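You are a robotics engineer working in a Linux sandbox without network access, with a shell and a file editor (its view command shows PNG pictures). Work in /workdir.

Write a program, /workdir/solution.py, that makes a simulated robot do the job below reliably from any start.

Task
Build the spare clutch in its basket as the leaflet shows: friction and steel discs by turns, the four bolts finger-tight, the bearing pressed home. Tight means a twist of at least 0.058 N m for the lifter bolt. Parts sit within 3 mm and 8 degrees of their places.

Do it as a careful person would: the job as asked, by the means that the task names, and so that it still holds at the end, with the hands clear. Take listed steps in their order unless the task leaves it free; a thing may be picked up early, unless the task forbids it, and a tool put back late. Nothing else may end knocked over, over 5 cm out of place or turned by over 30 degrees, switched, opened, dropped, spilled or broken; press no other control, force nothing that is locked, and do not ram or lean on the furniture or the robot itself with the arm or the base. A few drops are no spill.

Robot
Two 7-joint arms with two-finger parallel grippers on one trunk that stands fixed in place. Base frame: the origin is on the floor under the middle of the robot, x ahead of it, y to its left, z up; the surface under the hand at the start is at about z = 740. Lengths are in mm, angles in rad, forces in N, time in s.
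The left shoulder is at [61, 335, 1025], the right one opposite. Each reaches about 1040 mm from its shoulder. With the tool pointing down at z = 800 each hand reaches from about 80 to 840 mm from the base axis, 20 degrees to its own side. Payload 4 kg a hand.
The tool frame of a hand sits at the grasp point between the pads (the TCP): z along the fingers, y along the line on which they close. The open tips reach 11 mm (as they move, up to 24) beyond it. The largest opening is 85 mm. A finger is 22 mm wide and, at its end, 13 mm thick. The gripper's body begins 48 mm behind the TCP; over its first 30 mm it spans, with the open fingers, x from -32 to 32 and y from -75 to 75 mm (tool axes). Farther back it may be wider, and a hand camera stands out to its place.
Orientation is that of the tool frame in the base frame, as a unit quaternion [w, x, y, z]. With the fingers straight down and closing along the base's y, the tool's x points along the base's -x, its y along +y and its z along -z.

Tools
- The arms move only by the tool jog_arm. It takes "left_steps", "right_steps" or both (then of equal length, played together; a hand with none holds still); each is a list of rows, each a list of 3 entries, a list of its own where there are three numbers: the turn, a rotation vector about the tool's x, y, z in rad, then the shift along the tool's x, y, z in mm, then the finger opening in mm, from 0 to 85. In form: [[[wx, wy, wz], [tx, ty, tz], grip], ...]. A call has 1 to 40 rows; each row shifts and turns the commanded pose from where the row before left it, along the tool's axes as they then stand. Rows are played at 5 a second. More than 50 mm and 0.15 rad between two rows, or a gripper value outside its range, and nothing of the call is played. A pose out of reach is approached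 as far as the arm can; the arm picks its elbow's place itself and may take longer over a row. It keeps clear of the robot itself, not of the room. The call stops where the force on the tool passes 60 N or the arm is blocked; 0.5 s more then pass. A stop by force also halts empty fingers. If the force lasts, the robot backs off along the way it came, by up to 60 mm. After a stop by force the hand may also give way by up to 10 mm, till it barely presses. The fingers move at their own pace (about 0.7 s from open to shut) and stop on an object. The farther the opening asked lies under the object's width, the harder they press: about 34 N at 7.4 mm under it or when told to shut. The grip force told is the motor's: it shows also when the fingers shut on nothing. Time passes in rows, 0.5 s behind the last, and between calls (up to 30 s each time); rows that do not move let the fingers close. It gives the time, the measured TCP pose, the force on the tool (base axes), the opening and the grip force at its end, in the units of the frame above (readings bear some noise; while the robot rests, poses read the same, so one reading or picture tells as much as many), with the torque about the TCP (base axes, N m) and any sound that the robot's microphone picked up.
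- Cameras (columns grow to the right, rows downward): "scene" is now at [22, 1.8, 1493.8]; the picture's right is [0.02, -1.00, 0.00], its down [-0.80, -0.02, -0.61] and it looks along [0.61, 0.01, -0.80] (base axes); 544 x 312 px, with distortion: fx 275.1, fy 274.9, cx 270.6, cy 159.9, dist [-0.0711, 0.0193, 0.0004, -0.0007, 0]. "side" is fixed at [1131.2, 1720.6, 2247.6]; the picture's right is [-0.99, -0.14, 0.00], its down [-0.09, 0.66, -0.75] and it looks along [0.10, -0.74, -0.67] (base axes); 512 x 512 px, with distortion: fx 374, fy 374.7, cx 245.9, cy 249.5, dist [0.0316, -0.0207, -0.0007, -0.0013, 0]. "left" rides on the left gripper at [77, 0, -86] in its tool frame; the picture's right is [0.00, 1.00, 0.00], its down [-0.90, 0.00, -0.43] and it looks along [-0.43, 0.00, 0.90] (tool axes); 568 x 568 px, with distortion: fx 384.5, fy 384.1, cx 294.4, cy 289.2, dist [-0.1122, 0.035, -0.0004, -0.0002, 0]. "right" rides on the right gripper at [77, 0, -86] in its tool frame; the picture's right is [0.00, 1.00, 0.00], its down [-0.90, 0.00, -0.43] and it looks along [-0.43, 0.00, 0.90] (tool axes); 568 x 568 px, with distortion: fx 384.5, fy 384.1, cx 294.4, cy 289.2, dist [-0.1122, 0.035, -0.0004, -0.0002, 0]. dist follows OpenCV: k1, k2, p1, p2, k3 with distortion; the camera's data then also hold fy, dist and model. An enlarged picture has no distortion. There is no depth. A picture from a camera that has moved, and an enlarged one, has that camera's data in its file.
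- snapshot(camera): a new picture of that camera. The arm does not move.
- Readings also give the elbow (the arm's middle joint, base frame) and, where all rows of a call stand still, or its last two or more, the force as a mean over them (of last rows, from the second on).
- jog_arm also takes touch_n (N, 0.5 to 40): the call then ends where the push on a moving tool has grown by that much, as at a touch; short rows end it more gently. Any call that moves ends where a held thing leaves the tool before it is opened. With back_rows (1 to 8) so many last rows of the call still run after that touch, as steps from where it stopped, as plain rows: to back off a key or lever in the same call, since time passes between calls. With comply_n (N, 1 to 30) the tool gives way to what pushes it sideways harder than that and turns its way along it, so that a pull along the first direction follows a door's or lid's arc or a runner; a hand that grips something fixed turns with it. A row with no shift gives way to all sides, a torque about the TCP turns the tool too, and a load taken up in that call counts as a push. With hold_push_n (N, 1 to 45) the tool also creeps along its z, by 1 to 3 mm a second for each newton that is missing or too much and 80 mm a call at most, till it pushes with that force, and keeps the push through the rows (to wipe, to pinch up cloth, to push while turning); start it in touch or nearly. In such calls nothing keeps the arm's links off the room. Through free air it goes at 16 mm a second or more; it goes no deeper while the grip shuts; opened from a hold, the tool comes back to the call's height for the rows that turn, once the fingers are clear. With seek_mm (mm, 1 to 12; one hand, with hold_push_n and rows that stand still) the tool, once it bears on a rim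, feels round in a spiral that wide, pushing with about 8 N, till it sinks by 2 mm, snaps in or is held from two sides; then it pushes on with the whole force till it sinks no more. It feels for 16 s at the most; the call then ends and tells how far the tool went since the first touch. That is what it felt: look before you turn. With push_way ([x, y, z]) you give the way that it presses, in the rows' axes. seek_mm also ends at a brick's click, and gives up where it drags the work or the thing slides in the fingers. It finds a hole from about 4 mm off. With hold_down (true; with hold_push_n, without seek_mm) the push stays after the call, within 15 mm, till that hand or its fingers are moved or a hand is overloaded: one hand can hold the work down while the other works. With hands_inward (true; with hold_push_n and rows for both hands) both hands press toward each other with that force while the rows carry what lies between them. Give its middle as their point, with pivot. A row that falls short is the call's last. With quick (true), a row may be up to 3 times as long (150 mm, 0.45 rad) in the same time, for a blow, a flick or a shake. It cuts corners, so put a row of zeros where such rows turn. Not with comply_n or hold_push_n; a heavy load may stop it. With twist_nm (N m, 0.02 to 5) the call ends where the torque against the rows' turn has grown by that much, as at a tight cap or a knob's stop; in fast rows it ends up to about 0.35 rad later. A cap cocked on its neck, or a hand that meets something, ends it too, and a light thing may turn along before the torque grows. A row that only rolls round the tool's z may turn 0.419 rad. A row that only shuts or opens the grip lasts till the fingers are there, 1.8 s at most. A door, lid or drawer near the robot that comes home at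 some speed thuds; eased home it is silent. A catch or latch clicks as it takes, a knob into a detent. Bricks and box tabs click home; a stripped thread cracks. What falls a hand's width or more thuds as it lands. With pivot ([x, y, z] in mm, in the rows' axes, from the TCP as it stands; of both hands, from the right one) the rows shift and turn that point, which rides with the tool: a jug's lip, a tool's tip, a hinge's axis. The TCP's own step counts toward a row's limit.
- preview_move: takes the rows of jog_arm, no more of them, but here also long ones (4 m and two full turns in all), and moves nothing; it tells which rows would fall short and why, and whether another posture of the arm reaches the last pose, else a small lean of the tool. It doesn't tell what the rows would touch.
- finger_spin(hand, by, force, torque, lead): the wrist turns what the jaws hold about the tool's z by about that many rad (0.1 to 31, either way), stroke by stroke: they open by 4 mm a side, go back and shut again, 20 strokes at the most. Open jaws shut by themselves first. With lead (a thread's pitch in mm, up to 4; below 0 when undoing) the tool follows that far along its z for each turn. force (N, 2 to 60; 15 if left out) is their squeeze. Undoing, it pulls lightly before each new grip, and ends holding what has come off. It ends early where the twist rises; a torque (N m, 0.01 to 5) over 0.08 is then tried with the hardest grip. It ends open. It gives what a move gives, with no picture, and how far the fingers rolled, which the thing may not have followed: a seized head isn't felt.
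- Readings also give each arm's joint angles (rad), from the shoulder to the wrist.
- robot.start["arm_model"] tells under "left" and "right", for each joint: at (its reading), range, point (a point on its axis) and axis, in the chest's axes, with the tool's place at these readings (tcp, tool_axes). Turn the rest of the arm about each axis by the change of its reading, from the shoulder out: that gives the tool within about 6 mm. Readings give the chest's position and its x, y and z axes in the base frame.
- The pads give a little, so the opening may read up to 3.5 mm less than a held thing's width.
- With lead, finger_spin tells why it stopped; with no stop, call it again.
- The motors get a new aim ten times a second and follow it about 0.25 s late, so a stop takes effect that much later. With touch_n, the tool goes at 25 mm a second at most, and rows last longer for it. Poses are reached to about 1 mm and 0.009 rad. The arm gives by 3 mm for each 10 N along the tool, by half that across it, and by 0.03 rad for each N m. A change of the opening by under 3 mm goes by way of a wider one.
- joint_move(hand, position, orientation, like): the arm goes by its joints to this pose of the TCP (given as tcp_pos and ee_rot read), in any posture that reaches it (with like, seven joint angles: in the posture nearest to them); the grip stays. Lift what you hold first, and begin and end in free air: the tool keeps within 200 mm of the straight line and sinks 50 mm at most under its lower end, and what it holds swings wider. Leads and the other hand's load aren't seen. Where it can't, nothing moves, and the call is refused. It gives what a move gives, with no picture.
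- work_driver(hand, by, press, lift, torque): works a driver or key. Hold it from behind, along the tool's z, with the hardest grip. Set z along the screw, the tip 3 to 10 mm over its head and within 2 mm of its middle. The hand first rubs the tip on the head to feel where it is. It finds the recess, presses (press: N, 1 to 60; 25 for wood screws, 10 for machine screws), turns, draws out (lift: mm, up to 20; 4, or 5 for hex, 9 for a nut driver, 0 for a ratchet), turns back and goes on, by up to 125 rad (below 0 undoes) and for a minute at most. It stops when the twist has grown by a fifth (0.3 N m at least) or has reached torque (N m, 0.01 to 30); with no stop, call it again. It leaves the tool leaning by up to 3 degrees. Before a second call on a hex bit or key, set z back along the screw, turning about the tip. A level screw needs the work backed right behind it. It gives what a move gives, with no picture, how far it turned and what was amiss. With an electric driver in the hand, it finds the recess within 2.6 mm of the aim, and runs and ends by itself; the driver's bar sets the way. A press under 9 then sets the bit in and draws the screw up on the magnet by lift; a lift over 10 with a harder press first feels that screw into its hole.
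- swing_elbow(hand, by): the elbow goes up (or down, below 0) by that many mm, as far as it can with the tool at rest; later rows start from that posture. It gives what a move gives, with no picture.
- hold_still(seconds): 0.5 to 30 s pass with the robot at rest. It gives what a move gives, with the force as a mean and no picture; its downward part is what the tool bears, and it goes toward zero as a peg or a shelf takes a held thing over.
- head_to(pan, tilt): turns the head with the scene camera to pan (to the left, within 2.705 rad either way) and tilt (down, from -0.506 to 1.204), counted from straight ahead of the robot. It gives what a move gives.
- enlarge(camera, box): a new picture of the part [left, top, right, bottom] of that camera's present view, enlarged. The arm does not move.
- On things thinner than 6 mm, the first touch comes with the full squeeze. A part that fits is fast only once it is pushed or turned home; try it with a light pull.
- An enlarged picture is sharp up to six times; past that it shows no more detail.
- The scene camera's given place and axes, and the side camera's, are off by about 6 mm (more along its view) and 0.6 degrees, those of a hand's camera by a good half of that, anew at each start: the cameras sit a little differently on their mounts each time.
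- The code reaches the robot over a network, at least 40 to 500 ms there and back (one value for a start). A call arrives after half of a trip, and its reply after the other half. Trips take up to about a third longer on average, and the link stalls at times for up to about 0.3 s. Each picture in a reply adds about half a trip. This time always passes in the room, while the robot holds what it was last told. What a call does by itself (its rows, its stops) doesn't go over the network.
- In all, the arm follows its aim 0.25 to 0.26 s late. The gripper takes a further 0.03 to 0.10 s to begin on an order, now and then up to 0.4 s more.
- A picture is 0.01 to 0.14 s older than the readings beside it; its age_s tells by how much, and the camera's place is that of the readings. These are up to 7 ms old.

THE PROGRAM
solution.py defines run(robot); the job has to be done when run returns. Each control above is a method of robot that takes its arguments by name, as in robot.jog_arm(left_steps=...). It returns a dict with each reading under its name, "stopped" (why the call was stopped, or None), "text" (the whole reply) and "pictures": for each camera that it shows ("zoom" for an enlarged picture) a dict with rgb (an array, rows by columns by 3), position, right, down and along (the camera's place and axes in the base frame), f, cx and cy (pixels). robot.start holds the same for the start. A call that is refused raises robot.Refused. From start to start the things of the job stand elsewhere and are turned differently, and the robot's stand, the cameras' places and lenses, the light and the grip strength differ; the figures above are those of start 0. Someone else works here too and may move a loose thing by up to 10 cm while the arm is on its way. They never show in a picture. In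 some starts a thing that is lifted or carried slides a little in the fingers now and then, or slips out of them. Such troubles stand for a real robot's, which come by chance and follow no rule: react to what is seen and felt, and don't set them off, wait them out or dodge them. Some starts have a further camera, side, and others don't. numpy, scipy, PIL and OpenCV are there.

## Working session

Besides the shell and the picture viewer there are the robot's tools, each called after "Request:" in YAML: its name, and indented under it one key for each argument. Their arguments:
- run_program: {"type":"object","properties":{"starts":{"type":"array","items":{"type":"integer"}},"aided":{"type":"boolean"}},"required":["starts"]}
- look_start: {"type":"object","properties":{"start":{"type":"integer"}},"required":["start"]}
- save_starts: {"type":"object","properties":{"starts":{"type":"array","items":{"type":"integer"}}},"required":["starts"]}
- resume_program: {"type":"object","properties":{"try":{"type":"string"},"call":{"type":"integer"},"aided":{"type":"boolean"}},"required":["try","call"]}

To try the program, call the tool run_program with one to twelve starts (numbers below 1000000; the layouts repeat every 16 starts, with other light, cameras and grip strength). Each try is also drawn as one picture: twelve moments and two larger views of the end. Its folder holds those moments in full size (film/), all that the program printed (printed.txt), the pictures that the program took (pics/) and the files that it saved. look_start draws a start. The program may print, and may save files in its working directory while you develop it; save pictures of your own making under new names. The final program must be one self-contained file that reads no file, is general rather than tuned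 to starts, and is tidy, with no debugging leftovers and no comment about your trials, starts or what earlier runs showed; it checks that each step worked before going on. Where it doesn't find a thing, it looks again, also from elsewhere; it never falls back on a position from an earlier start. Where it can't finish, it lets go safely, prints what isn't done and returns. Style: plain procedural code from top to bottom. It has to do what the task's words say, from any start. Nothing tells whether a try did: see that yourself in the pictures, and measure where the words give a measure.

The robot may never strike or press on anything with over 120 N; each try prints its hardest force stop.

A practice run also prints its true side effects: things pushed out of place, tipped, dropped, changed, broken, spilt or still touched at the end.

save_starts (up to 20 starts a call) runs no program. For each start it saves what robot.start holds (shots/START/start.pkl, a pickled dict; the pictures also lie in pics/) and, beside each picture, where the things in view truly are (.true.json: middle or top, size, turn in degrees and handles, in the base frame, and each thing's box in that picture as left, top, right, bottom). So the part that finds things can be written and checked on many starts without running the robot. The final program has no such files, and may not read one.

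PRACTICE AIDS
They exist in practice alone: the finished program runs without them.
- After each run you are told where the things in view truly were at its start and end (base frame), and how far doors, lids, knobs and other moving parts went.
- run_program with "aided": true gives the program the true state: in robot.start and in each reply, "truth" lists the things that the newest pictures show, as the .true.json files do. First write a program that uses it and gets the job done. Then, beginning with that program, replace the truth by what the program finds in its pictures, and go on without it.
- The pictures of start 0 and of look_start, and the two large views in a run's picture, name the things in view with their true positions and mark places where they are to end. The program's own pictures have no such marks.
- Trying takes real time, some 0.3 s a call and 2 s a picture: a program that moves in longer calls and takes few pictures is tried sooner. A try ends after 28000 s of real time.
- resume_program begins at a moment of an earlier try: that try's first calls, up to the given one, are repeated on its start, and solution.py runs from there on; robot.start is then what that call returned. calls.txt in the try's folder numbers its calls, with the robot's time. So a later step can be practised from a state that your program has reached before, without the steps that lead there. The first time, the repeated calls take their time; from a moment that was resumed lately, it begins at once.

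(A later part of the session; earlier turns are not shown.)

```bash
cd /workdir; grep "^TW\|PRINT\|TROUBLE\|HEARD\|Error" runs/027_start112/log.txt | cut -c1-230
```

```text
TW at T[[-0.6 -1.1] z[812.0, 833.0] y-117.0 t0] q7 0.4
TW step [0.09 0.08 0.06 0.05 0.04 0.06 0.02]
TW step [0.07 0.03 0.06 0.06 0.04 0.05 0.04]
TW step [0.1  0.05 0.03 0.04 0.03 0.06 0.05]
TW step [0.18 0.04 0.06 0.04 0.02 0.03 0.06]
TW step [0.14 0.02 0.06 0.01 0.04 0.06 0.06]
TW step [0.1  0.08 0.08 0.05 0.09 0.05 0.05]
TW times [0.   1.12 2.25 3.38 4.48 7.08 9.68] mean [113.  50.  58.  42.  43.  52.  47.] b-156.0 L-91.0
TW guarded 0.01 25 0.11 stopped in row 3 (right hand): the torque grew by the amount asked; the commanded pose is now the measured one turned 0.8 M0.025 b-157.0 L-91.0
TW guarded 0.01 25 0.11 stopped in row 3 (right hand): the torque grew by the amount asked; the commanded pose is now the measured one turned 0.4 M0.025 b-158.0 L-91.0
TW guarded 0.01 25 0.11 stopped in row 3 (right hand): the torque grew by the amount asked; the commanded pose is now the measured one turned 0.6 M0.008 b-158.0 L-91.0
TW BOLT 3
TW at T[[-1.2 -0.6] z[812.0, 833.0] y-118.0 t0] q7 -0.5
TW spin 0.3 None 6.004 6 b129.0 L-91.0
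TW BOLT 1
TW at T[[ 0.1 -0.8] z[811.0, 833.0] y-158.0 t0] q7 -0.3
TW spin 0.3 the twist at the wrist rose to the torque asked for 2.007 4 b137.0 L-93.0
TW BOLT 3
TW at T[[ 0.7 -0.6] z[811.0, 833.0] y129.0 t0] q7 -0.4
TW spin 0.3 the twist at the wrist rose to the torque asked for 3.019 7 b128.0 L-93.0
TW BOLT 0
TW at T[[-0.3 -0.9] z[812.0, 833.0] y-66.0 t0] q7 0.2
TW spin 0.3 None 6.004 3 b-60.0 L-93.0
TW BOLT 3
TW at T[[-0.3 -1.2] z[811.0, 833.0] y128.0 t0] q7 -0.5
TW   h-174.8 M0.160 w10.4 F[-1.  1. -3.] 
TW   h-177.5 M0.228 w10.4 F[-3. -1. -1.] 
TW   h179.2 M0.207 w11.1 F[-1.  2. -0.] 
TW   h176.1 M0.157 w11.1 F[-1.  0. -2.] b128.0 L-93.0
PRINT Stopped: experiment over. Not done: bolts tight, bearing pressed home.
```

```bash
cd /workdir; for r in 112 113 116 117 118 120; do echo "== $r"; awk '/^== call/{k=$6} k=="press_home"' runs/024_start$r/log.txt | awk '/TWIST/{print; exit} / jog /{printf "%s %s|", $8,$10}' | cut -c1-420; done; echo; grep " jog \|finger_spin" runs/027_start112/log.txt | grep -v EXTRA | cut -c1-110 | head -40; for r in runs/024_*; do grep -h " jog " $r/log.txt | grep -o "w\(9\|10\)\.[0-9]/[0-9]*" | cut -d/ -f2 | sort -n | awk '{a[NR]=$1} END{printf "%s-%s-%s ",a[1],a[int(NR/2)],a[NR]}'; done
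```

```text
== 112
h104 w0.0/32|h104 w0.0/32|h104 w0.0/32|h104 w0.0/30|h104 w0.0/32|h104 w0.0/32|h104 w49.5/0|h63 w23.5/0|h59 w23.5/0|h59 w23.5/0|h59 w9.9/40|h57 w9.9/40|h54 w10.6/40|h52 w10.6/40|h49 w10.7/40|h47 w10.7/40|h45 w10.7/40|h45 w20.4/0|h44 w20.4/0|TWIST tighter zero 0.016 T[[-0.6 -0.7] z[812.0, 833.0] y-60.0 t0] 59.1:0.000 57.0:0.104 54.3:0.196 52.0:0.234 49.3:0.200 47.0:0.217 T[[-0.6 -0.7] z[812.0, 833.0] y-63.0 t0]
== 113
h104 w0.0/28|h104 w0.0/28|h104 w0.0/28|h104 w0.0/25|h104 w0.0/27|h104 w0.0/28|h104 w49.8/0|h-148 w23.9/0|h-145 w23.9/0|h-145 w23.9/0|h-145 w10.0/35|h-148 w10.0/34|h-150 w10.0/35|h-153 w10.0/35|h-155 w10.0/34|h-158 w10.0/35|h-160 w10.4/35|h-160 w20.1/0|h-160 w20.1/0|TWIST tighter zero 0.004 T[[0.3 1. ] z[812.0, 833.0] y-27.0 t0] -145.4:-0.013 -147.7:0.027 -150.2:0.031 -152.8:0.039 -155.3:0.037 -157.6:0.127 T[[0.3 2. ]
== 116
h-92 w0.1/19|h-92 w0.1/19|h-92 w0.1/19|h-92 w0.1/13|h-92 w0.1/18|h-92 w0.1/19|h-92 w49.9/0|h-146 w24.1/0|h-147 w24.1/0|h-147 w24.1/0|h-147 w10.6/23|h-149 w11.0/22|h-151 w11.0/23|h-154 w11.0/23|h-156 w11.0/24|h-159 w11.0/22|h-161 w11.0/23|h-162 w20.0/0|h-162 w20.0/0|TWIST tighter zero 0.000 T[[-0.7  0.2] z[812.0, 833.0] y-81.0 t0] -146.6:0.077 -149.0:0.103 -151.4:0.100 -153.8:0.084 -156.3:0.093 -159.2:0.070 T[[-0.7  0
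== 117
h-0 w0.0/27|h-0 w0.0/27|h-0 w0.0/27|h-0 w0.0/23|h-0 w0.0/27|h-0 w0.0/26|h-0 w49.4/0|h-134 w23.9/0|h-130 w23.5/0|h-130 w23.5/0|h-130 w9.9/33|h-132 w9.9/34|h-135 w9.9/33|h-137 w10.2/33|h-140 w10.2/32|h-142 w10.7/33|h-144 w10.7/33|h-145 w20.4/0|h-145 w20.4/0|TWIST tighter zero -0.001 T[[-0.5 -1. ] z[812.0, 833.0] y106.0 t0] -130.1:-0.004 -132.5:-0.016 -135.0:0.053 -137.3:0.117 -139.8:0.167 -142.3:0.151 T[[-0.5 -0. ] z[8
== 118
h119 w0.1/16|h119 w0.1/17|h119 w0.1/17|h119 w0.1/11|h119 w0.1/17|h119 w0.1/17|h119 w50.0/0|h131 w24.2/0|h66 w24.2/0|h66 w24.2/0|h67 w10.3/20|h64 w10.3/20|h62 w10.9/21|h59 w10.9/21|h57 w10.9/21|h54 w11.6/21|h52 w11.6/21|h52 w20.2/0|h52 w20.2/0|TWIST tighter zero 0.004 T[[0.5 0.7] z[812.0, 833.0] y10.0 t0] 66.6:0.051 64.2:0.104 61.8:0.107 59.3:0.091 57.0:0.091 54.1:0.066 T[[0.5 0.7] z[812.0, 833.0] y10.0 t0]
== 120
h-180 w0.0/31|h-180 w0.0/32|h-180 w0.0/32|h-180 w0.0/29|h-180 w0.0/32|h-180 w0.0/31|h-180 w49.8/0|h-136 w23.5/0|h-133 w23.5/0|h-133 w23.5/0|h-133 w10.1/39|h-135 w10.1/38|h-138 w10.1/39|h-140 w10.1/39|h-143 w10.2/39|h-145 w10.2/39|h-148 w11.0/38|h-148 w20.2/0|h-148 w20.2/0|TWIST tighter zero -0.006 T[[-0.8  0.4] z[812.0, 833.0] y163.0 t0] -133.0:0.016 -135.3:0.020 -137.5:0.054 -139.9:0.111 -142.6:0.184 -144.7:0.200 T[

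    460 1416 jog r (514.8 39.7 895.2 h108 l0.4) w24.1/0 F[0 0 0]   
    464 1427 jog r (513.6 39.2 855.1 h-116 l0.1) w24.1/0 F[0 0 0]   
    465 1428 jog r (515.0 39.2 850.8 h-116 l0.1) w24.1/0 F[0 0 0]   
    466 1430 jog r (515.6 39.6 851.1 h-116 l0.2) w10.0/40 F[1 1 1]   
    467 1432 jog r (515.8 39.6 851.1 h-123 l0.1) w10.0/40 F[1 2 1]   
    474 1442 jog r (515.7 39.3 851.0 h-130 l0.3) w10.0/40 F[1 3 1]   
    481 1453 jog r (515.8 39.3 851.0 h-137 l0.2) w10.0/40 F[0 2 3]   
    488 1464 jog r (515.9 39.3 851.0 h-144 l0.2) w10.0/40 F[1 1 1]   
    495 1475 jog r (516.1 39.6 851.0 h-151 l0.4) w10.0/39 F[0 2 3]   
    502 1486 jog r (516.3 39.4 850.9 h-158 l0.1) w10.0/39 F[0 0 3]   
    510 1497 jog r (516.1 39.4 850.9 h-159 l0.0) w10.0/40 F[1 1 0] STOP stopped in row 3 (right hand): the tor
    518 1505 jog r (516.1 39.5 850.9 h-159 l0.0) w10.0/40 F[0 0 0] STOP stopped in row 3 (right hand): the tor
    526 1513 jog r (516.3 39.6 850.9 h-160 l0.0) w10.0/40 F[0 0 1] STOP stopped in row 3 (right hand): the tor
    534 1521 jog r (516.3 39.6 851.0 h-160 l0.0) w20.3/0 F[0 1 0]   
    535 1523 jog r (516.8 40.6 900.6 h-160 l0.1) w20.3/0 F[0 0 1]   
    537 1525 jog r (552.7 0.1 895.3 h-176 l0.0) w24.0/0 F[0 0 0]   
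    541 1530 jog r (553.6 1.3 855.4 h-173 l0.2) w24.0/0 F[0 0 0]   
    542 1531 jog r (553.8 1.3 849.9 h-173 l0.2) w24.0/0 F[0 0 0]   
    544 1575 finger_spin r (553.3 -0.0 850.3 h-166 l0.3) w15.9/0 F[0 0 0]   rolled 6.004/6 M[-0.02, 0.0, 0.01]
    546 1576 jog r (553.3 -0.0 850.3 h-166 l0.3) w20.0/0 F[1 0 0]   
    547 1578 jog r (554.3 0.6 899.7 h-166 l0.3) w20.0/0 F[-1  0  0]   
    549 1581 jog r (515.8 39.7 895.2 h-177 l0.2) w24.1/0 F[ 0 -1 -1]   
    553 1586 jog r (516.7 40.2 855.9 h-159 l0.2) w24.1/0 F[0 1 0]   
    554 1587 jog r (515.9 39.0 850.3 h-159 l0.2) w24.1/0 F[0 0 1]   
    555 1615 finger_spin r (515.3 39.4 850.9 h-168 l0.3) w15.8/0 F[-1  1  0] STOP the twist at the wrist rose 
    557 1617 jog r (515.3 39.4 850.9 h-168 l0.3) w19.9/0 F[ 0 -1  0]   
    558 1618 jog r (516.4 39.7 900.9 h-168 l0.3) w19.9/0 F[ 0 -1 -1]   
    560 1620 jog r (553.2 0.2 895.1 h-172 l0.2) w24.2/0 F[0 0 0]   
    564 1625 jog r (552.6 0.9 854.6 h-170 l0.1) w24.2/0 F[0 1 0]   
    565 1626 jog r (553.4 1.0 850.2 h-170 l0.1) w24.2/0 F[1 0 0]   
    566 1676 finger_spin r (553.5 -0.6 850.2 h169 l0.7) w15.7/0 F[0 1 0] STOP the twist at the wrist rose to t
    568 1677 jog r (553.6 -0.6 850.2 h169 l0.7) w19.7/0 F[0 0 0]   
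    569 1679 jog r (553.3 -0.3 901.2 h169 l0.7) w19.7/0 F[0 0 1]   
    571 1681 jog r (554.7 38.2 895.2 h174 l0.2) w23.6/0 F[0 0 0]   
    575 1688 jog r (553.9 37.3 854.4 h-134 l0.1) w23.6/0 F[0 0 1]   
    576 1689 jog r (554.0 38.1 849.6 h-134 l0.1) w23.6/0 F[-1  0  0]   
    578 1715 finger_spin r (554.5 38.1 850.1 h63 l0.3) w16.0/0 F[0 0 0]   rolled 6.004/3 M[0.02, 0.01, 0.02]
    580 1716 jog r (554.5 38.1 850.1 h63 l0.3) w20.0/0 F[0 0 0]   
    581 1718 jog r (555.0 36.6 901.5 h63 l0.3) w20.0/0 F[ 1  0 -1]   
    583 1721 jog r (553.8 0.5 895.0 h70 l0.2) w24.0/0 F[0 0 0]   
39-40-40 34-35-35 21-25-25 37-38-38 21-22-23 31-33-34 20-21-22 20-22-22 36-39-40 36-40-40 35-44-44 24-25-26 
```

```bash
cd /workdir; ls; ls src tools; wc -l src/*.py; cat src/70_job.py
```

```text
__pycache__
out
pics
runs
shots
solution.py
src
start0
tools
src:
10_head.py
20_shapes.py
25_parts.py
30_vision.py
40_arm.py
50_look.py
55_find.py
60_grasp.py
70_job.py

tools:
base.py
bolttail.py
build.sh
collect.py
dbg.py
devtail.py
droptail.py
ed.py
fake.py
geo.py
hdr.py
kin.py
layouts.py
lg.sh
mont.py
replay.py
resume.sh
sv.py
testtail.py
tile.py
twisttail.py
   91 src/10_head.py
  102 src/20_shapes.py
  159 src/25_parts.py
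  166 src/30_vision.py
  348 src/40_arm.py
  126 src/50_look.py
  274 src/55_find.py
  275 src/60_grasp.py
  196 src/70_job.py
 1737 total


# ---------------------------------------------------------------- the job

SEATED = 1.5, 1.5, 2, 0.04, 0.04, 0.06
DISCS = (FRICTION, 43), (STEEL, 46), (FRICTION, 47.6), (STEEL, 50.5), (FRICTION, 52)
STEPS = ('basket found', 'four-post plate set', 'discs stacked', 'clutch centre set', 'springs set',
         'lifter plate set', 'bolts set', 'bolts tight', 'bearing pressed home')


def in_seat(part, pose, seat):
    error = inverse(seat) @ pose
    turned = abs(wrapped(heading(error), part['period'])) if part['period'] in (45, 90) else 0
    return apart(pose, seat) < part['play'] and -3 < error[2, 3] < 2.5 and lean(error) < part['lean'] and turned < 5


def seated(part, base, offset):
    """The part, if one of two close views shows it in its seat."""
    views, radius = [], part['shape']['radius']
    for slant in (25, 18):
        point = middle_of(part, base['pose'] @ offset)
        views.append(look(state['active'], point, max(radius + 20, 56), 175 + radius / 2, views, slant))
        follow(base, views[-1])
        seat = base['pose'] @ offset
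        pose, support = best_turn(part, seat, views[-1:], SEATED, 5 if part is BOLT else 1)
        if support > part['sure'] and shows(part, pose, views) and in_seat(part, pose, seat):
            return dict(part=part, pose=pose, views=views[-1:])
    return None


def install(part, base, offset):
    """Fetches a part and sets it at this offset from the base, again and again until it sits there."""
    tried, thing, state['barred'] = [], None, {hand: [] for hand in HANDS}
    for attempt in range(14):
        thing, seat = thing or find(part, tried), base['pose'] @ offset
        if in_seat(part, thing['pose'], seat):
            state['built'].append(dict(part=part, pose=upright(thing['pose'], seat[2, 3])))
            return state['built'][-1]
        try:
            try:
                bolt = bolt_against(thing) if part is LIFTER and attempt < 3 else None
                if bolt:
                    put_aside(pick(bolt, BOLT['grips']))
                else:
                    set_down(pick(thing, part['grips'], seat), base, offset)
            except NoGrip:
                put_aside(pick(thing, part['makeshifts']))
        except Trouble as trouble:
            print(f'Trying again: {trouble}.')
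            recover()
        state['last'], thing = np.r_[tool_pose(state['active'])[:2, 3], state['bench'][2, 3] + 10], None
        if apart(shift(*state['last']), state['bench']) < 140:
            thing = seated(part, base, offset) or astray_on_clutch(part)
        if not thing:
            survey(state['last'], 380)
    raise Trouble(f'the {part["name"]} could not be put in')


def tighten(bolt, lifter):
    """Spins a bolt down in its hole with the fingers until the twist tells that it is tight.  Returns the turn."""
    hole = min((shift(x, y, -2.7) for x, y in POSTS), key=lambda hole: apart(bolt['pose'], lifter['pose'] @ hole))

    def measure(view, spread):
        follow(lifter, view)
        home = lifter['pose'] @ hole
        start = placed(bolt['pose'], np.r_[home[:2, 3], bolt['pose'][2, 3]])
        pose, support = best_turn(BOLT, start, [view], spread)
        proud = pose[2, 3] - home[2, 3]
        bolt['pose'] = shift(*home[:2, 3], home[2, 3] + np.clip(proud, 0, 7)) @ turn('z', heading(pose))
        return proud if support > 0.35 else np.inf

    for _ in range(4):
        try:
            hand, grip, hold = choose_grip(bolt, BOLT['grips'][:1])
            measure(hover(hand, bolt, grip, hold, 55), (1, 1, 0.5, 0.04, 0.04, 0.2))
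            hand, grip, hold = choose_grip(bolt, BOLT['grips'][:1])
            travel(hand, lifted(bolt['pose'] @ hold, 30))
            close_in(hand, bolt['pose'] @ hold)
        except Trouble as trouble:
            print(f'Trying again: {trouble}.')
            continue
        rolled, tight = 0, False
        while not tight and rolled < 45:
            reply = call('finger_spin', hand=hand, by=min(31, 46 - rolled), lead=1.0, torque=0.12)
            slipping = re.search(r'slip, at about ([0-9.]+)', reply['stopped'] or '')
            tight = float(slipping[1]) > 0.07 if slipping else 'twist' in (reply['stopped'] or '')
            rolled += max(float(reply['fingers rolled']), 3 * (not tight))
        state['aim'][hand], state['grip'][hand] = tool_pose(hand), opening_of(hand)
        bolt['pose'] = upright(bolt['pose'], max(bolt['pose'][2, 3] - rolled / 6.3, (lifter['pose'] @ hole)[2, 3]))
        open_to(hand, 20)
        rise(hand, 50)
        proud = measure(picture_of(hand, middle_of(BOLT, bolt['pose']), 55), (0.4, 0.4, 2, 0.01, 0.01, 0.2))
        if tight and proud < 1.8:
            return rolled
    raise Trouble('a bolt does not come tight')


def true_up(lifter, wanted):
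    """Shifts and turns the lifter plate back to where it is wanted, if it has been pushed from there."""
    holes = np.c_[POSTS, np.zeros(4)]
    for _ in range(3):
        if np.linalg.norm(moved(wanted, holes) - moved(lifter['pose'], holes), axis=1).max() < 2.8:
            return
        try:
            hand, grip, hold = choose_grip(lifter, LIFTER['grips'][:1])
            follow(lifter, hover(hand, lifter, grip, hold))
            close_in(hand, lifter['pose'] @ hold)
            shut_on(hand, grip)
            held = inverse(state['aim'][hand]) @ lifter['pose']
            jog(hand, wanted @ inverse(held), pace=1.5, touch_n=15, twist_nm=1.0)
            move_clutch(upright(state['aim'][hand] @ held, wanted[2, 3]) @ inverse(lifter['pose']))
            let_go(hand, grip['release'])
            rise(hand, 50)
            follow(lifter, picture_of(hand, middle_of(LIFTER, lifter['pose']), 55))
        except Trouble as trouble:
            print(f'Trying again: {trouble}.')
            recover()


def press_home(bearing, lifter):
    """Presses the bearing into the lifter plate with the shut fingertips until it sits on the pocket's floor."""
    press = grips((0, 0, 0), [shift(z=8)], (0,))[0]
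    for force in (30, 38, 45):
        bearing['pose'] = lifter['pose'] @ shift(z=3)
        hand, _, hold = choose_grip(bearing, [press])
        follow(lifter, hover(hand, bearing, press, hold, 55))
        close_in(hand, lifted(bearing['pose'] @ hold, 3))
        bear_down(hand, force, 10)
        proud = tool_pose(hand)[2, 3] - (bearing['pose'] @ hold)[2, 3]
        rise(hand, 30)
        open_to(hand, 50)
        if proud < 1.2 and seated(BEARING, lifter, shift(z=3)):
            return
    raise Trouble('the bearing does not go home')


def begin(robot):
    start = robot.start
    chest = shift(*start['chest position'])
    chest[:3, :3] = Rotation.from_matrix(np.transpose(start['chest axes'])).as_matrix()
    state.update(robot=robot, now=dict(start), model=start['arm_model'], chest=chest, whole=start['pictures'],
                 mount={}, held={}, things=[], hints=[], active='right', release=40, done=0,
                 bias={hand: np.zeros(3) for hand in HANDS}, barred={hand: [] for hand in HANDS})
    state['aim'] = {hand: tool_pose(hand) for hand in HANDS}
    state['grip'] = {hand: opening_of(hand) for hand in HANDS}


def assemble():
    basket = locate_basket()
    for hand in HANDS:
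        calibrate(hand)
        for point in tiles(hand, 240):
            survey(point, 380)
    state['done'] = 1
    plate = install(PLATE, basket, shift(z=38))
    state['done'] = 2
    for disc, level in DISCS:
        install(disc, basket, shift(z=level))
    state['done'] = 3
    follow(plate, look('right', middle_of(PLATE, plate['pose']), 60, 190))
    centre = install(CENTRE, plate, shift(z=6))
    core = dict(part=CORE, pose=centre['pose'])
    state['built'].append(core)
    state['done'] = 4
    for x, y in POSTS:
        install(SPRING, core, shift(x, y, 3.5))
    state['done'] = 5
    lifter = install(LIFTER, core, shift(z=30.7))
    state['done'] = 6
    over_posts, bolts = lifter['pose'], []
    for x, y in POSTS:
        true_up(lifter, over_posts)
        bolts.append(install(BOLT, lifter, shift(x, y, 1.7)))
    state['done'] = 7
    for _ in range(4):
        if max(tighten(bolts[number], lifter) for number in (0, 2, 1, 3)) < 0.6:
            break
    true_up(lifter, placed(state['bench'], lifter['pose'][:3, 3]))
    state['done'] = 8
    press_home(install(BEARING, lifter, shift(z=5)), lifter)
    state['done'] = 9


def run(robot):
    begin(robot)
    try:
        assemble()
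        print('The clutch is built.')
    except (Trouble, robot.Refused) as trouble:
        print(f'Stopped: {trouble}. Not done: {", ".join(STEPS[state["done"]:])}.')
    try:
        if 'bench' in state:
            recover()
            park(state['active'])
    except (Trouble, robot.Refused) as trouble:
        print(f'The hand is not back at rest: {trouble}.')
```

```bash
cd /workdir; cat src/10_head.py src/40_arm.py; cat tools/twisttail.py; cat tools/build.sh
```

```text
"""Builds the spare clutch in its basket, in the order that the leaflet shows.

Lengths are in mm and poses are 4 x 4 matrices.  A part's own frame has its
origin in the middle of its underside and z along its axis; the bench frame is
the basket's, with its origin on the table top.
"""
import re
from itertools import islice

import cv2
import numpy as np
from scipy import fft
from scipy.optimize import least_squares
from scipy.spatial.transform import Rotation

HANDS = ('left', 'right')
state = {}


class Trouble(Exception):
    """A step did not work out."""


class NoWay(Trouble):
    """The arm cannot be brought to a pose."""


class NoGrip(Trouble):
    """No grip suits a part as it lies."""


# ---------------------------------------------------------------- poses

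def shift(x=0.0, y=0.0, z=0.0):
    pose = np.eye(4)
    pose[:3, 3] = x, y, z
    return pose


def screw(move):
    """The pose for a shift followed by a rotation vector, six numbers in all."""
    pose = shift(*move[:3])
    pose[:3, :3] = cv2.Rodrigues(np.array(move[3:6], float))[0]
    return pose


def turn(axis, degrees):
    return screw(np.radians(degrees) * np.eye(6)[3 + 'xyz'.index(axis)])


def inverse(pose):
    return np.linalg.inv(pose)


def moved(pose, points):
    return np.asarray(points, float) @ pose[:3, :3].T + pose[:3, 3]


def placed(pose, position):
    """The pose with its origin put at the position."""
    return shift(*(position - pose[:3, 3])) @ pose


def about(pose, move):
    """The pose shifted and turned along the base axes, about its own origin."""
    return placed(screw(move) @ pose, pose[:3, 3] + move[:3])


def rotation_vector(pose):
    return Rotation.from_matrix(pose[..., :3, :3]).as_rotvec()


def lean(pose):
    """Degrees between the pose's z and the vertical."""
    return np.degrees(np.arccos(np.clip(pose[2, 2], -1, 1)))


def heading(pose):
    return np.degrees(np.arctan2(pose[1, 0] - pose[0, 1], pose[0, 0] + pose[1, 1]))


def wrapped(degrees, period):
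    return (degrees + period / 2) % period - period / 2


def apart(a, b):
    """Level distance between the origins of two poses."""
    return np.hypot(*(a[:2, 3] - b[:2, 3]))


DOWN = turn('y', 180)


# ---------------------------------------------------------------- the arms

FRONT, WALL, ELBOW = -130, -568, 85
DETOURS = (0, 0, 25), (0, 0, 60), (-70, 0, 30), (-70, 70, 60), (-70, -70, 60), (-150, 0, 60), (-130, 100, 110)


def call(control, **arguments):
    reply = getattr(state['robot'], control)(**arguments)
    state['now'].update(reply)
    return reply


def tool_pose(hand):
    pose = shift(*state['now'][hand + '_tcp_pos'] + state['bias'][hand])
    pose[:3, :3] = Rotation.from_quat(np.roll(state['now'][hand + '_ee_rot'], -1)).as_matrix()
    return pose


def opening_of(hand):
    return float(np.clip(state['now'][hand + '_grip_width'], 0, 85))


def angles_of(hand):
    return np.array(state['now'][hand + '_joint angles'])


def arm_at(hand, angles):
    """Tool poses, joint places and joint axes for rows of joint angles."""
    model = state['model'][hand]
    pose = np.tile(state['chest'], (len(angles), 1, 1))
    places, axes = [], []
    for axis, point, at, angle in zip(model['axis'], model['point'], model['at'], angles.T):
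        axis = np.array(axis) / np.linalg.norm(axis)
        places.append(pose[:, :3, :3] @ point + pose[:, :3, 3])
        axes.append(pose[:, :3, :3] @ axis)
        joint = np.tile(np.eye(4), (len(angles), 1, 1))
        joint[:, :3, :3] = Rotation.from_rotvec(np.outer(angle - at, axis)).as_matrix()
        joint[:, :3, 3] = point - joint[:, :3, :3] @ point
        pose = pose @ joint
    tool = shift(*model['tcp'])
    tool[:3, :3] = Rotation.from_matrix(np.transpose(model['tool_axes'])).as_matrix()
    return pose @ tool, np.stack(places, 1), np.stack(axes, 1)


def postures(hand, goals):
    """Joint angles, elbow straight up, for each tool pose, and the room left to the joints (-1 if out of reach)."""
    goals = np.reshape(goals, (-1, 4, 4))
    _, places, axes = arm_at(hand, np.zeros((1, 7)))
    outward = goals[:, :3, 3] - 310 * goals[:, :3, 2] - places[0, 0]
    angles = np.tile([0, 0.7, 0, 1.3, 0, 1.1, 0], (len(goals), 1))
    angles[:, 0] = np.sign(axes[0, 0, 2]) * np.arctan2(outward[:, 1], outward[:, 0])
    tools, _, axes = arm_at(hand, angles)
    offset = np.linalg.inv(tools) @ goals
    angles[:, 6] = np.sign(axes[0, 6] @ tools[0, :3, 2]) * np.arctan2(offset[:, 1, 0] - offset[:, 0, 1],
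                                                                     offset[:, 0, 0] + offset[:, 1, 1])
    for _ in range(18):
        tools, places, axes = arm_at(hand, angles)
        error = np.c_[goals[:, :3, 3] - tools[:, :3, 3], 300 * rotation_vector(goals @ np.linalg.inv(tools))]
        slopes = np.dstack([np.cross(axes, tools[:, None, :3, 3] - places), 300 * axes])
        slopes[:, 2] = 0
        step = np.linalg.solve(slopes @ slopes.transpose(0, 2, 1) + 100 * np.eye(7), slopes @ error[..., None])[..., 0]
        angles += step / np.maximum(1, np.abs(step).max(1, keepdims=True) / 0.4)
    angles = np.radians(wrapped(np.degrees(angles), 360))
    low, high = np.transpose(state['model'][hand]['range'])
    room = np.c_[angles - low, high - angles, angles[:, 3] - 0.35].min(1)
    off_wall = moved(inverse(state['bench']), places[:, 3])[:, 1] > WALL + ELBOW + 5
    return angles, np.where((np.linalg.norm(error, axis=1) < 1) & off_wall, room, -1)


def hand_balls(opening):
    """Balls (x, y, z, radius in the tool frame) that fill the hand; the big ones include a margin."""
    half, tip = opening / 2, tip_reach(opening)
    section = (2, 2), (6.5, 2), (11, 6), (2, 12), (6.5, 12), (11, 14), (2, 24), (11, 24)
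    balls = [(x, side * (half + y), tip - z, 2) for side in (-1, 1) for x in (-9, -3, 3, 9) for y, z in section]
    balls += [(0, side * y, z, radius) for side in (-1, 1)
              for y, z, radius in ((half + 12, tip - 48, 20), (48, -52, 26), (45, -82, 28))]
    balls += [(-45, y, z, 28) for y in (-20, 20) for z in (-100, -122)] + [(85, 0, -95, 30), (0, 0, -85, 42)]
    return np.array(balls + [(0, 0, z, radius) for z, radius in ((-135, 54), (-190, 54), (-250, 60), (-310, 60))])


def block(pose, x, y, top):
    """An obstacle: a box over these ranges of the pose's x and y, from its z = 0 up to top."""
    return inverse(pose @ shift(np.mean(x), np.mean(y))), np.array([np.ptp(x), np.ptp(y)]) / 2, 0, 0, top


def tube(pose, inner, outer, top):
    """An obstacle: a tube round the pose's z."""
    return inverse(pose), np.zeros(2), inner, outer, top


def gap_to(obstacle, points):
    into, half, inner, outer, top = obstacle
    points = moved(into, points)
    x, y = np.abs(points[..., 0]) - half[0], np.abs(points[..., 1]) - half[1]
    flat = np.hypot(np.maximum(x, 0), np.maximum(y, 0)) + np.minimum(np.maximum(x, y), 0)
    across = np.maximum(flat - outer, inner - flat if inner else -np.inf)
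    along = np.maximum(points[..., 2] - top, -points[..., 2])
    return np.hypot(np.maximum(across, 0), np.maximum(along, 0)) + np.minimum(np.maximum(across, along), 0)


def clearances(tools, balls, obstacles):
    """For each tool pose, the gap (up to 15) between the balls that ride with it and each obstacle."""
    centres = balls[:, :3] @ tools[:, :3, :3].transpose(0, 2, 1) + tools[:, None, :3, 3]
    middles = centres.mean(0)
    reaches = np.linalg.norm(centres - middles, axis=2).max(0) + balls[:, 3]
    gaps = np.full((len(tools), len(obstacles)), 15.0)
    for number, obstacle in enumerate(obstacles):
        near = gap_to(obstacle, middles) - reaches < 15
        if near.any():
            gaps[:, number] = (gap_to(obstacle, centres[:, near]) - balls[near, 3]).min(1, initial=15)
    return gaps


def lowest(tools, balls):
    """For each tool pose, the height of the lowest of its balls over the bench."""
    return (tools[..., 2, :3] @ balls[:, :3].T + tools[..., 2, 3:] - balls[:, 3]).min(-1) - state['bench'][2, 3]


def rest_of(hand):
    """Where the hand waits while the other one works: beside its own shoulder, well above the bench."""
    return shift(330, 360 if hand == 'left' else -320, state['bench'][2, 3] + 230)


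def surroundings(hand):
    """The wall beside the bench, the partition and the leaflet behind it, the other hand and the robot's trunk."""
    bench, other = state['bench'], HANDS[hand == 'left']
    return [block(bench, (-900, 900), (-900, WALL), 1500), block(bench, (450, 900), (-900, 900), 700),
            block(bench @ LEAFLET, (0, 150), (-215, 215), 305), tube(lifted(rest_of(other), -230), 0, 120, 800),
            block(shift(), (-300, 40), (-200, 200), 1150)]


def obstacles(hand, but=None):
    """All that a hand must not touch: the surroundings, the bench with its racks and bolt block, and the parts."""
    bench = state['bench']
    fixed = [block(lifted(bench, -100), (-900, 900), (-900, 900), 100), block(bench, (-70, 70), (-75, 75), 6),
             block(bench, (-77, 77), (-402, -368), 17.6)]
    fixed += [tube(bench @ shift(x, y), 0, 6, 11) for x in (-59, 59) for y in (-64, 64)]
    for x, y, half in ((-20, 250, 130), (150, 175, 204)):
        for side in (-1, 1):
            fixed += [block(bench @ shift(x + side * 31, y), (-4, 4), (-half, half), 12),
                      block(bench @ shift(x, y + side * (half - 4)), (-35, 35), (-4, 4), 12)]
    return surroundings(hand) + fixed + [tube(thing['pose'] @ shift(x, y, bottom), inner, outer, top - bottom)
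                                         for thing in state['things'] + state['built'] if thing is not but
                                         for x, y, inner, outer, bottom, top in thing['part']['tubes']]


def clutch_top():
    """The height of what is built, over the bench."""
    tops = [thing['pose'][2, 3] + thing['part']['shape']['height'] for thing in state['built']]
    return max(tops) - state['bench'][2, 3]


def work_layer():
    """The layer of loose parts on the bench, and the clutch that stands out of it."""
    bench = state['bench']
    return [block(lifted(bench, -100), (-900, 900), (-900, 900), 142),
            tube(bench, 0, 66, 60), tube(bench, 0, 38, clutch_top())]


def airspace(hand):
    """What a hand keeps out of on its way."""
    return surroundings(hand) + work_layer()


def lifted(pose, height):
    return shift(z=height) @ pose


def jog(hand, goal=None, opening=None, pace=30, **guards):
    """Moves the tool on a straight line, by pace in a row, or works the fingers.  Returns why it was stopped, if so."""
    start = state['aim'][hand]
    goal = start if goal is None else goal
    if opening is not None:
        state['grip'][hand] = float(opening)
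    way, turning = goal[:3, 3] - start[:3, 3], rotation_vector(inverse(start) @ goal)
    count = int(np.clip(np.ceil(max(np.linalg.norm(way) / pace, np.linalg.norm(turning) / 0.06)), 1, 40))
    frames = [(start @ screw([0, 0, 0, *turning * k / count]))[:3, :3] for k in range(count)]
    rows = [[(turning / count).tolist(), (way / count @ frame).tolist(), state['grip'][hand]] for frame in frames]
    stopped = call('jog_arm', **{hand + '_steps': rows}, **guards)['stopped']
    astray = np.linalg.norm(tool_pose(hand)[:3, 3] - goal[:3, 3]) > 5
    state['aim'][hand] = tool_pose(hand) if stopped or astray else goal
    return stopped


def bear_down(hand, force, rows, **options):
    """Lets the tool creep straight down until it pushes with this force, for so many rows."""
    still = [[0, 0, 0], [0, 0, 0], state['grip'][hand]]
    call('jog_arm', **{hand + '_steps': [still] * rows}, hold_push_n=force,
         push_way=(-tool_pose(hand)[2, :3]).tolist(), **options)
    state['aim'][hand] = tool_pose(hand)


def swing(hand, goal, angles, halvings=0):
    """Moves the tool to the goal by the joints, which end near these angles; in halves if it swings wide or is refused.

    Tells whether it got there.
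    """
    def in_halves():
        return swing(hand, middle, halfway, halvings - 1) and swing(hand, goal, angles, halvings - 1)

    halfway = (angles_of(hand) + angles) / 2
    middle = arm_at(hand, halfway[None])[0][0]
    if halvings and np.linalg.norm((middle - (tool_pose(hand) + goal) / 2)[:3, 3]) > 120:
        return in_halves()
    quaternion = np.roll(Rotation.from_matrix(goal[:3, :3]).as_quat(), 1)
    try:
        stopped = call('joint_move', hand=hand, position=(goal[:3, 3] - state['bias'][hand]).tolist(),
                       orientation=quaternion.tolist(), like=angles.tolist())['stopped']
    except state['robot'].Refused:
        return halvings > 0 and in_halves()
    state['aim'][hand] = tool_pose(hand) if stopped else goal
    if stopped:
        raise Trouble(f'the {hand} arm was stopped on its way ({stopped})')
    return True


def settle(hand, goal):
    """Brings the tool through free air to a goal near by."""
    if not swing(hand, goal, angles_of(hand)):
        jog(hand, goal, pace=4, touch_n=8)


def rise(hand, height):
    """Takes the tool straight up.  After a push this needs more than one go, as the arm first gives the push up."""
    goal = lifted(state['aim'][hand], height)
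    for _ in range(3):
        stopped = jog(hand, goal, pace=10)
        if stopped:
            raise Trouble(f'the {hand} hand was stopped as it rose ({stopped})')
        if state['aim'][hand] is goal:
            break


def load_balls(hand):
    """The hand's balls, with rings of them round what it holds."""
    balls = hand_balls(opening_of(hand))
    if hand in state['held']:
        rim = moved(state['held'][hand]['in hand'], hull_of(state['held'][hand]['part']))
        balls = np.vstack([balls, np.c_[rim, np.full(len(rim), 3)]])
    return balls


def hull_of(part, margin=0):
    return ring([part['shape']['radius'] + margin], [0, part['shape']['height']], 12)


def route_is_clear(hand, stops, balls, inboard):
    """Whether hand and elbow keep in the airspace on the way through these postures, as well as they do at its ends.

    With inboard, the fingers must also keep over the table.
    """
    path = np.vstack([np.linspace(start, end, 20) for start, end in zip(stops, stops[1:])])
    tools, places, _ = arm_at(hand, path)
    depths = moved(inverse(state['bench']), tools[:, :3, 3])[:, 0] - FRONT
    if inboard and depths.min() < min(depths[[0, -1]].min() - 10, 50):
        return False
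    elbows, around = np.array([shift(*place) for place in places[:, 3]]), airspace(hand)
    gaps = np.c_[clearances(tools, balls, around), clearances(elbows, np.array([[0, 0, 0, ELBOW]]), around)]
    return (gaps > np.minimum(gaps[[0, -1]].min(0) - 2, 5)).all()


def above_all(pose, balls):
    """The pose raised, if need be, until the balls clear the loose parts and the clutch."""
    tools = np.array([lifted(pose, height) for height in range(0, 160, 4)])
    return tools[np.argmax(clearances(tools, balls, work_layer()).min(1) > 10)]


def clear_routes(hand, start, end, balls):
    """The clear routes from start to end as lists of (tool pose, joint angles), the shortest first.

    For a hand that carries something, those that keep over the table come before all others.
    """
    turning, middle = rotation_vector(inverse(start) @ end), (start[:3, 3] + end[:3, 3]) / 2
    stations = [start, *(placed(start @ screw([0, 0, 0, *turning * share]), middle) for share in (0, 0.5, 1)), end]
    poses = np.array([end] + [shift(*away) @ station for station in stations for away in DETOURS])
    lengths = np.r_[0, np.tile(np.linalg.norm(DETOURS, axis=1), len(stations))]
    angles, room = postures(hand, poses)
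    vias = 1 + np.flatnonzero(room[1:] > 0.05)
    routes = [[0]] + [[via, 0] for via in vias]
    routes += [[one, other, 0] for one in vias for other in vias if one <= len(poses) // 2 < other]
    routes = sorted(routes, key=lambda route: lengths[route].sum() + 30 * len(route)) if room[0] > 0.01 else []
    for inboard in (True, False) if hand in state['held'] else (False,):
        for route in routes:
            if route_is_clear(hand, [angles_of(hand), *angles[route]], balls, inboard):
                yield zip(poses[route], angles[route])


def travel(hand, goal):
    """Takes the tool up out of the parts, and across by a clear route to the goal, or to just above it."""
    if state['active'] != hand:
        park(state['active'])
        state['active'] = hand
    balls = load_balls(hand)
    start, end = above_all(state['aim'][hand], balls), above_all(goal, balls)
    if not np.allclose(start, state['aim'][hand]):
        rise(hand, start[2, 3] - state['aim'][hand][2, 3])
    if np.allclose(start, end):
        return
    for route in islice(clear_routes(hand, start, end, balls), 3):
        if all(swing(hand, pose, angles, 3) for pose, angles in route):
            return
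    state['barred'][hand].append(goal)
    raise NoWay(f'there is no clear way for the {hand} arm')


def barred(hand, goals):
    """For each tool pose, how many times the hand has failed to get to one like it."""
    return sum((np.linalg.norm(goals[:, :3, 3] - pose[:3, 3], axis=1) < 90)
               & (np.linalg.norm(goals[:, :3, :3] - pose[:3, :3], axis=(1, 2)) < 0.6) for pose in state['barred'][hand])


def travel_to_best(hand, goals, costs):
    """Travels to the cheapest of the goals that the arm can get to.  Returns its number."""
    for _ in range(5 * np.isfinite(costs.min())):
        best = np.argmin(costs + 100 * barred(hand, np.array(goals)))
        try:
            travel(hand, goals[best])
            return best
        except NoWay as trouble:
            print(f'Going elsewhere: {trouble}.')
    raise NoWay(f'the {hand} hand cannot be brought there')


def park(hand):
    state['active'] = hand
    spots = [rest_of(hand) @ shift(0, y) @ turn('z', yaw) @ DOWN for y in (0, -20, 20) for yaw in range(0, 360, 30)]
    travel_to_best(hand, spots, efforts(hand, spots, load_balls(hand), airspace(hand)))


def efforts(hand, goals, balls, around, headroom=0):
    """What each tool pose costs in joint travel, stretch and nearness to what is around; inf where it cannot be had.

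    With headroom, the arm has to reach that far above the pose as well.
    """
    goals, costs = np.array(goals), np.full(len(goals), np.inf)
    left = np.flatnonzero(lowest(goals, balls) > -1.2)
    if len(left):
        gaps = clearances(goals[left], balls, around)
        left, gaps = left[gaps.min(1) > -1.2], gaps[gaps.min(1) > -1.2]
    if len(left):
        angles, room = postures(hand, [goals[left], lifted(goals[left], headroom)][:1 + (headroom > 0)])
        angles, room = angles[:len(left)], room.reshape(-1, len(left)).min(0)
        cost = 3 * np.abs(angles - angles_of(hand)).max(1) + 30 * np.maximum(0.3 - room, 0)
        nearness = 2 * np.maximum(2 - gaps, 0) ** 2 + 0.5 * np.maximum(5 - gaps, 0)
        costs[left] = np.where(room > 0.1, cost + nearness.max(1) + 0.1 * nearness.sum(1), np.inf)
    return costs

# ================= twist experiment
def _mz(hand,n=6):
    return np.mean([call('hold_still',seconds=0.5)[hand+'_moment'][2] for _ in range(n)])
def _truth(hand,bolt):
    T=call('enlarge',camera=hand,box=[150,150,450,450]); T=TRUTH['last']
    l=[t for t in T if 'lifter plate' in t['name']]; b=[t for t in T if 'bolt' in t['name'] and np.hypot(*(t['centre'][:2]-bolt['pose'][:2,3]))<6]
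    return 'b%s L%s'%(b[0]['yaw'] if b else '?',l[0]['yaw'] if l else '?')
def _at(bolt,lifter):
    hand,grip,hold=choose_grip(bolt,BOLT['grips'][:1]); v=hover(hand,bolt,grip,hold,55); follow(lifter,v)
    pose,_=best_turn(BOLT,bolt['pose'],[v],(0.5,0.5,0.5,0.01,0.01,0.2)); bolt['pose']=upright(pose,bolt['pose'][2,3])
    hand,grip,hold=choose_grip(bolt,BOLT['grips'][:1]); tool=bolt['pose']@hold
    tools=[tool@turn('z',60*k) for k in range(6)]; q,room=postures(hand,tools); tool=tools[np.argmin(np.abs(q[:,6]))]
    travel(hand,lifted(tool,30)); close_in(hand,tool); log('TW at',tr(BOLT,bolt['pose']),'q7 %.1f'%angles_of(hand)[6]); return hand,grip
def _steps(hand,bolt,way,count):
    for step in range(count):
        jog(hand,state['aim'][hand]@turn('z',way)); mz=_mz(hand)
        log('TW   h%.1f M%.3f w%.1f F%s'%(heading(tool_pose(hand)@DOWN),mz,opening_of(hand),np.round(state['now'][hand+'_force'],0)),_truth(hand,bolt) if step==count-1 else '')
def _off(hand): let_go(hand,20); rise(hand,50)
def _probe(bolt,lifter):
    hand,grip=_at(bolt,lifter); shut_on(hand,grip); _steps(hand,bolt,3,4); return hand
def _spin(bolt,lifter,torque):
    hand,grip=_at(bolt,lifter); r=call('finger_spin',hand=hand,by=6,lead=1.0,torque=torque); log('TW spin',torque,r['stopped'],r['fingers rolled'],r['strokes'],_truth(hand,bolt))
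    state['aim'][hand],state['grip'][hand]=tool_pose(hand),opening_of(hand); _off(hand)
def _guarded(hand,bolt,step,rows,twist):
    h=heading(tool_pose(hand)@DOWN); r=call('jog_arm',**{hand+'_steps':[[[0,0,step],[0,0,0],0]]*rows},twist_nm=twist); state['aim'][hand]=tool_pose(hand)
    log('TW guarded',step,rows,twist,r['stopped'],'turned %.1f'%wrapped(h-heading(tool_pose(hand)@DOWN),360),'M%.3f'%_mz(hand),_truth(hand,bolt))
_tighten=tighten; _TC=[0]
def tighten(bolt,lifter):
    _TC[0]+=1
    if _TC[0]<=4: return _tighten(bolt,lifter)
    B=[t for t in state['built'] if t['part'] is BOLT]
    hand,grip=_at(B[1],lifter); shut_on(hand,grip); rows=[]
    for k in range(6):
        jog(hand,state['aim'][hand]@turn('z',7)); t0=state['now']['time_s']; r=[(0,state['now'][hand+'_moment'][2])]
        for j in range(6): q=call('hold_still',seconds=0.5 if j<4 else 2); r.append((q['time_s']-t0,q[hand+'_moment'][2]))
        rows.append(r); log('TW step',np.array(r)[:,1])
    log('TW times',np.mean(rows,0)[:,0],'mean',(1000*np.mean(rows,0)[:,1]).round(),_truth(hand,B[1]))
    for k in range(3): _guarded(hand,B[1],0.01,25,0.11)
    _off(hand)
    for n in (3,1,3,0):
        log('TW BOLT',n); _spin(B[n],lifter,0.3)
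    log('TW BOLT 3'); _off(_probe(B[3],lifter))
    raise Trouble('experiment over')
_RNG[:]=[np.random.default_rng(0),0]
#!/bin/sh
cd /workdir; cat src/[1-8]*.py "$@" > solution.py; python -m py_compile solution.py
```

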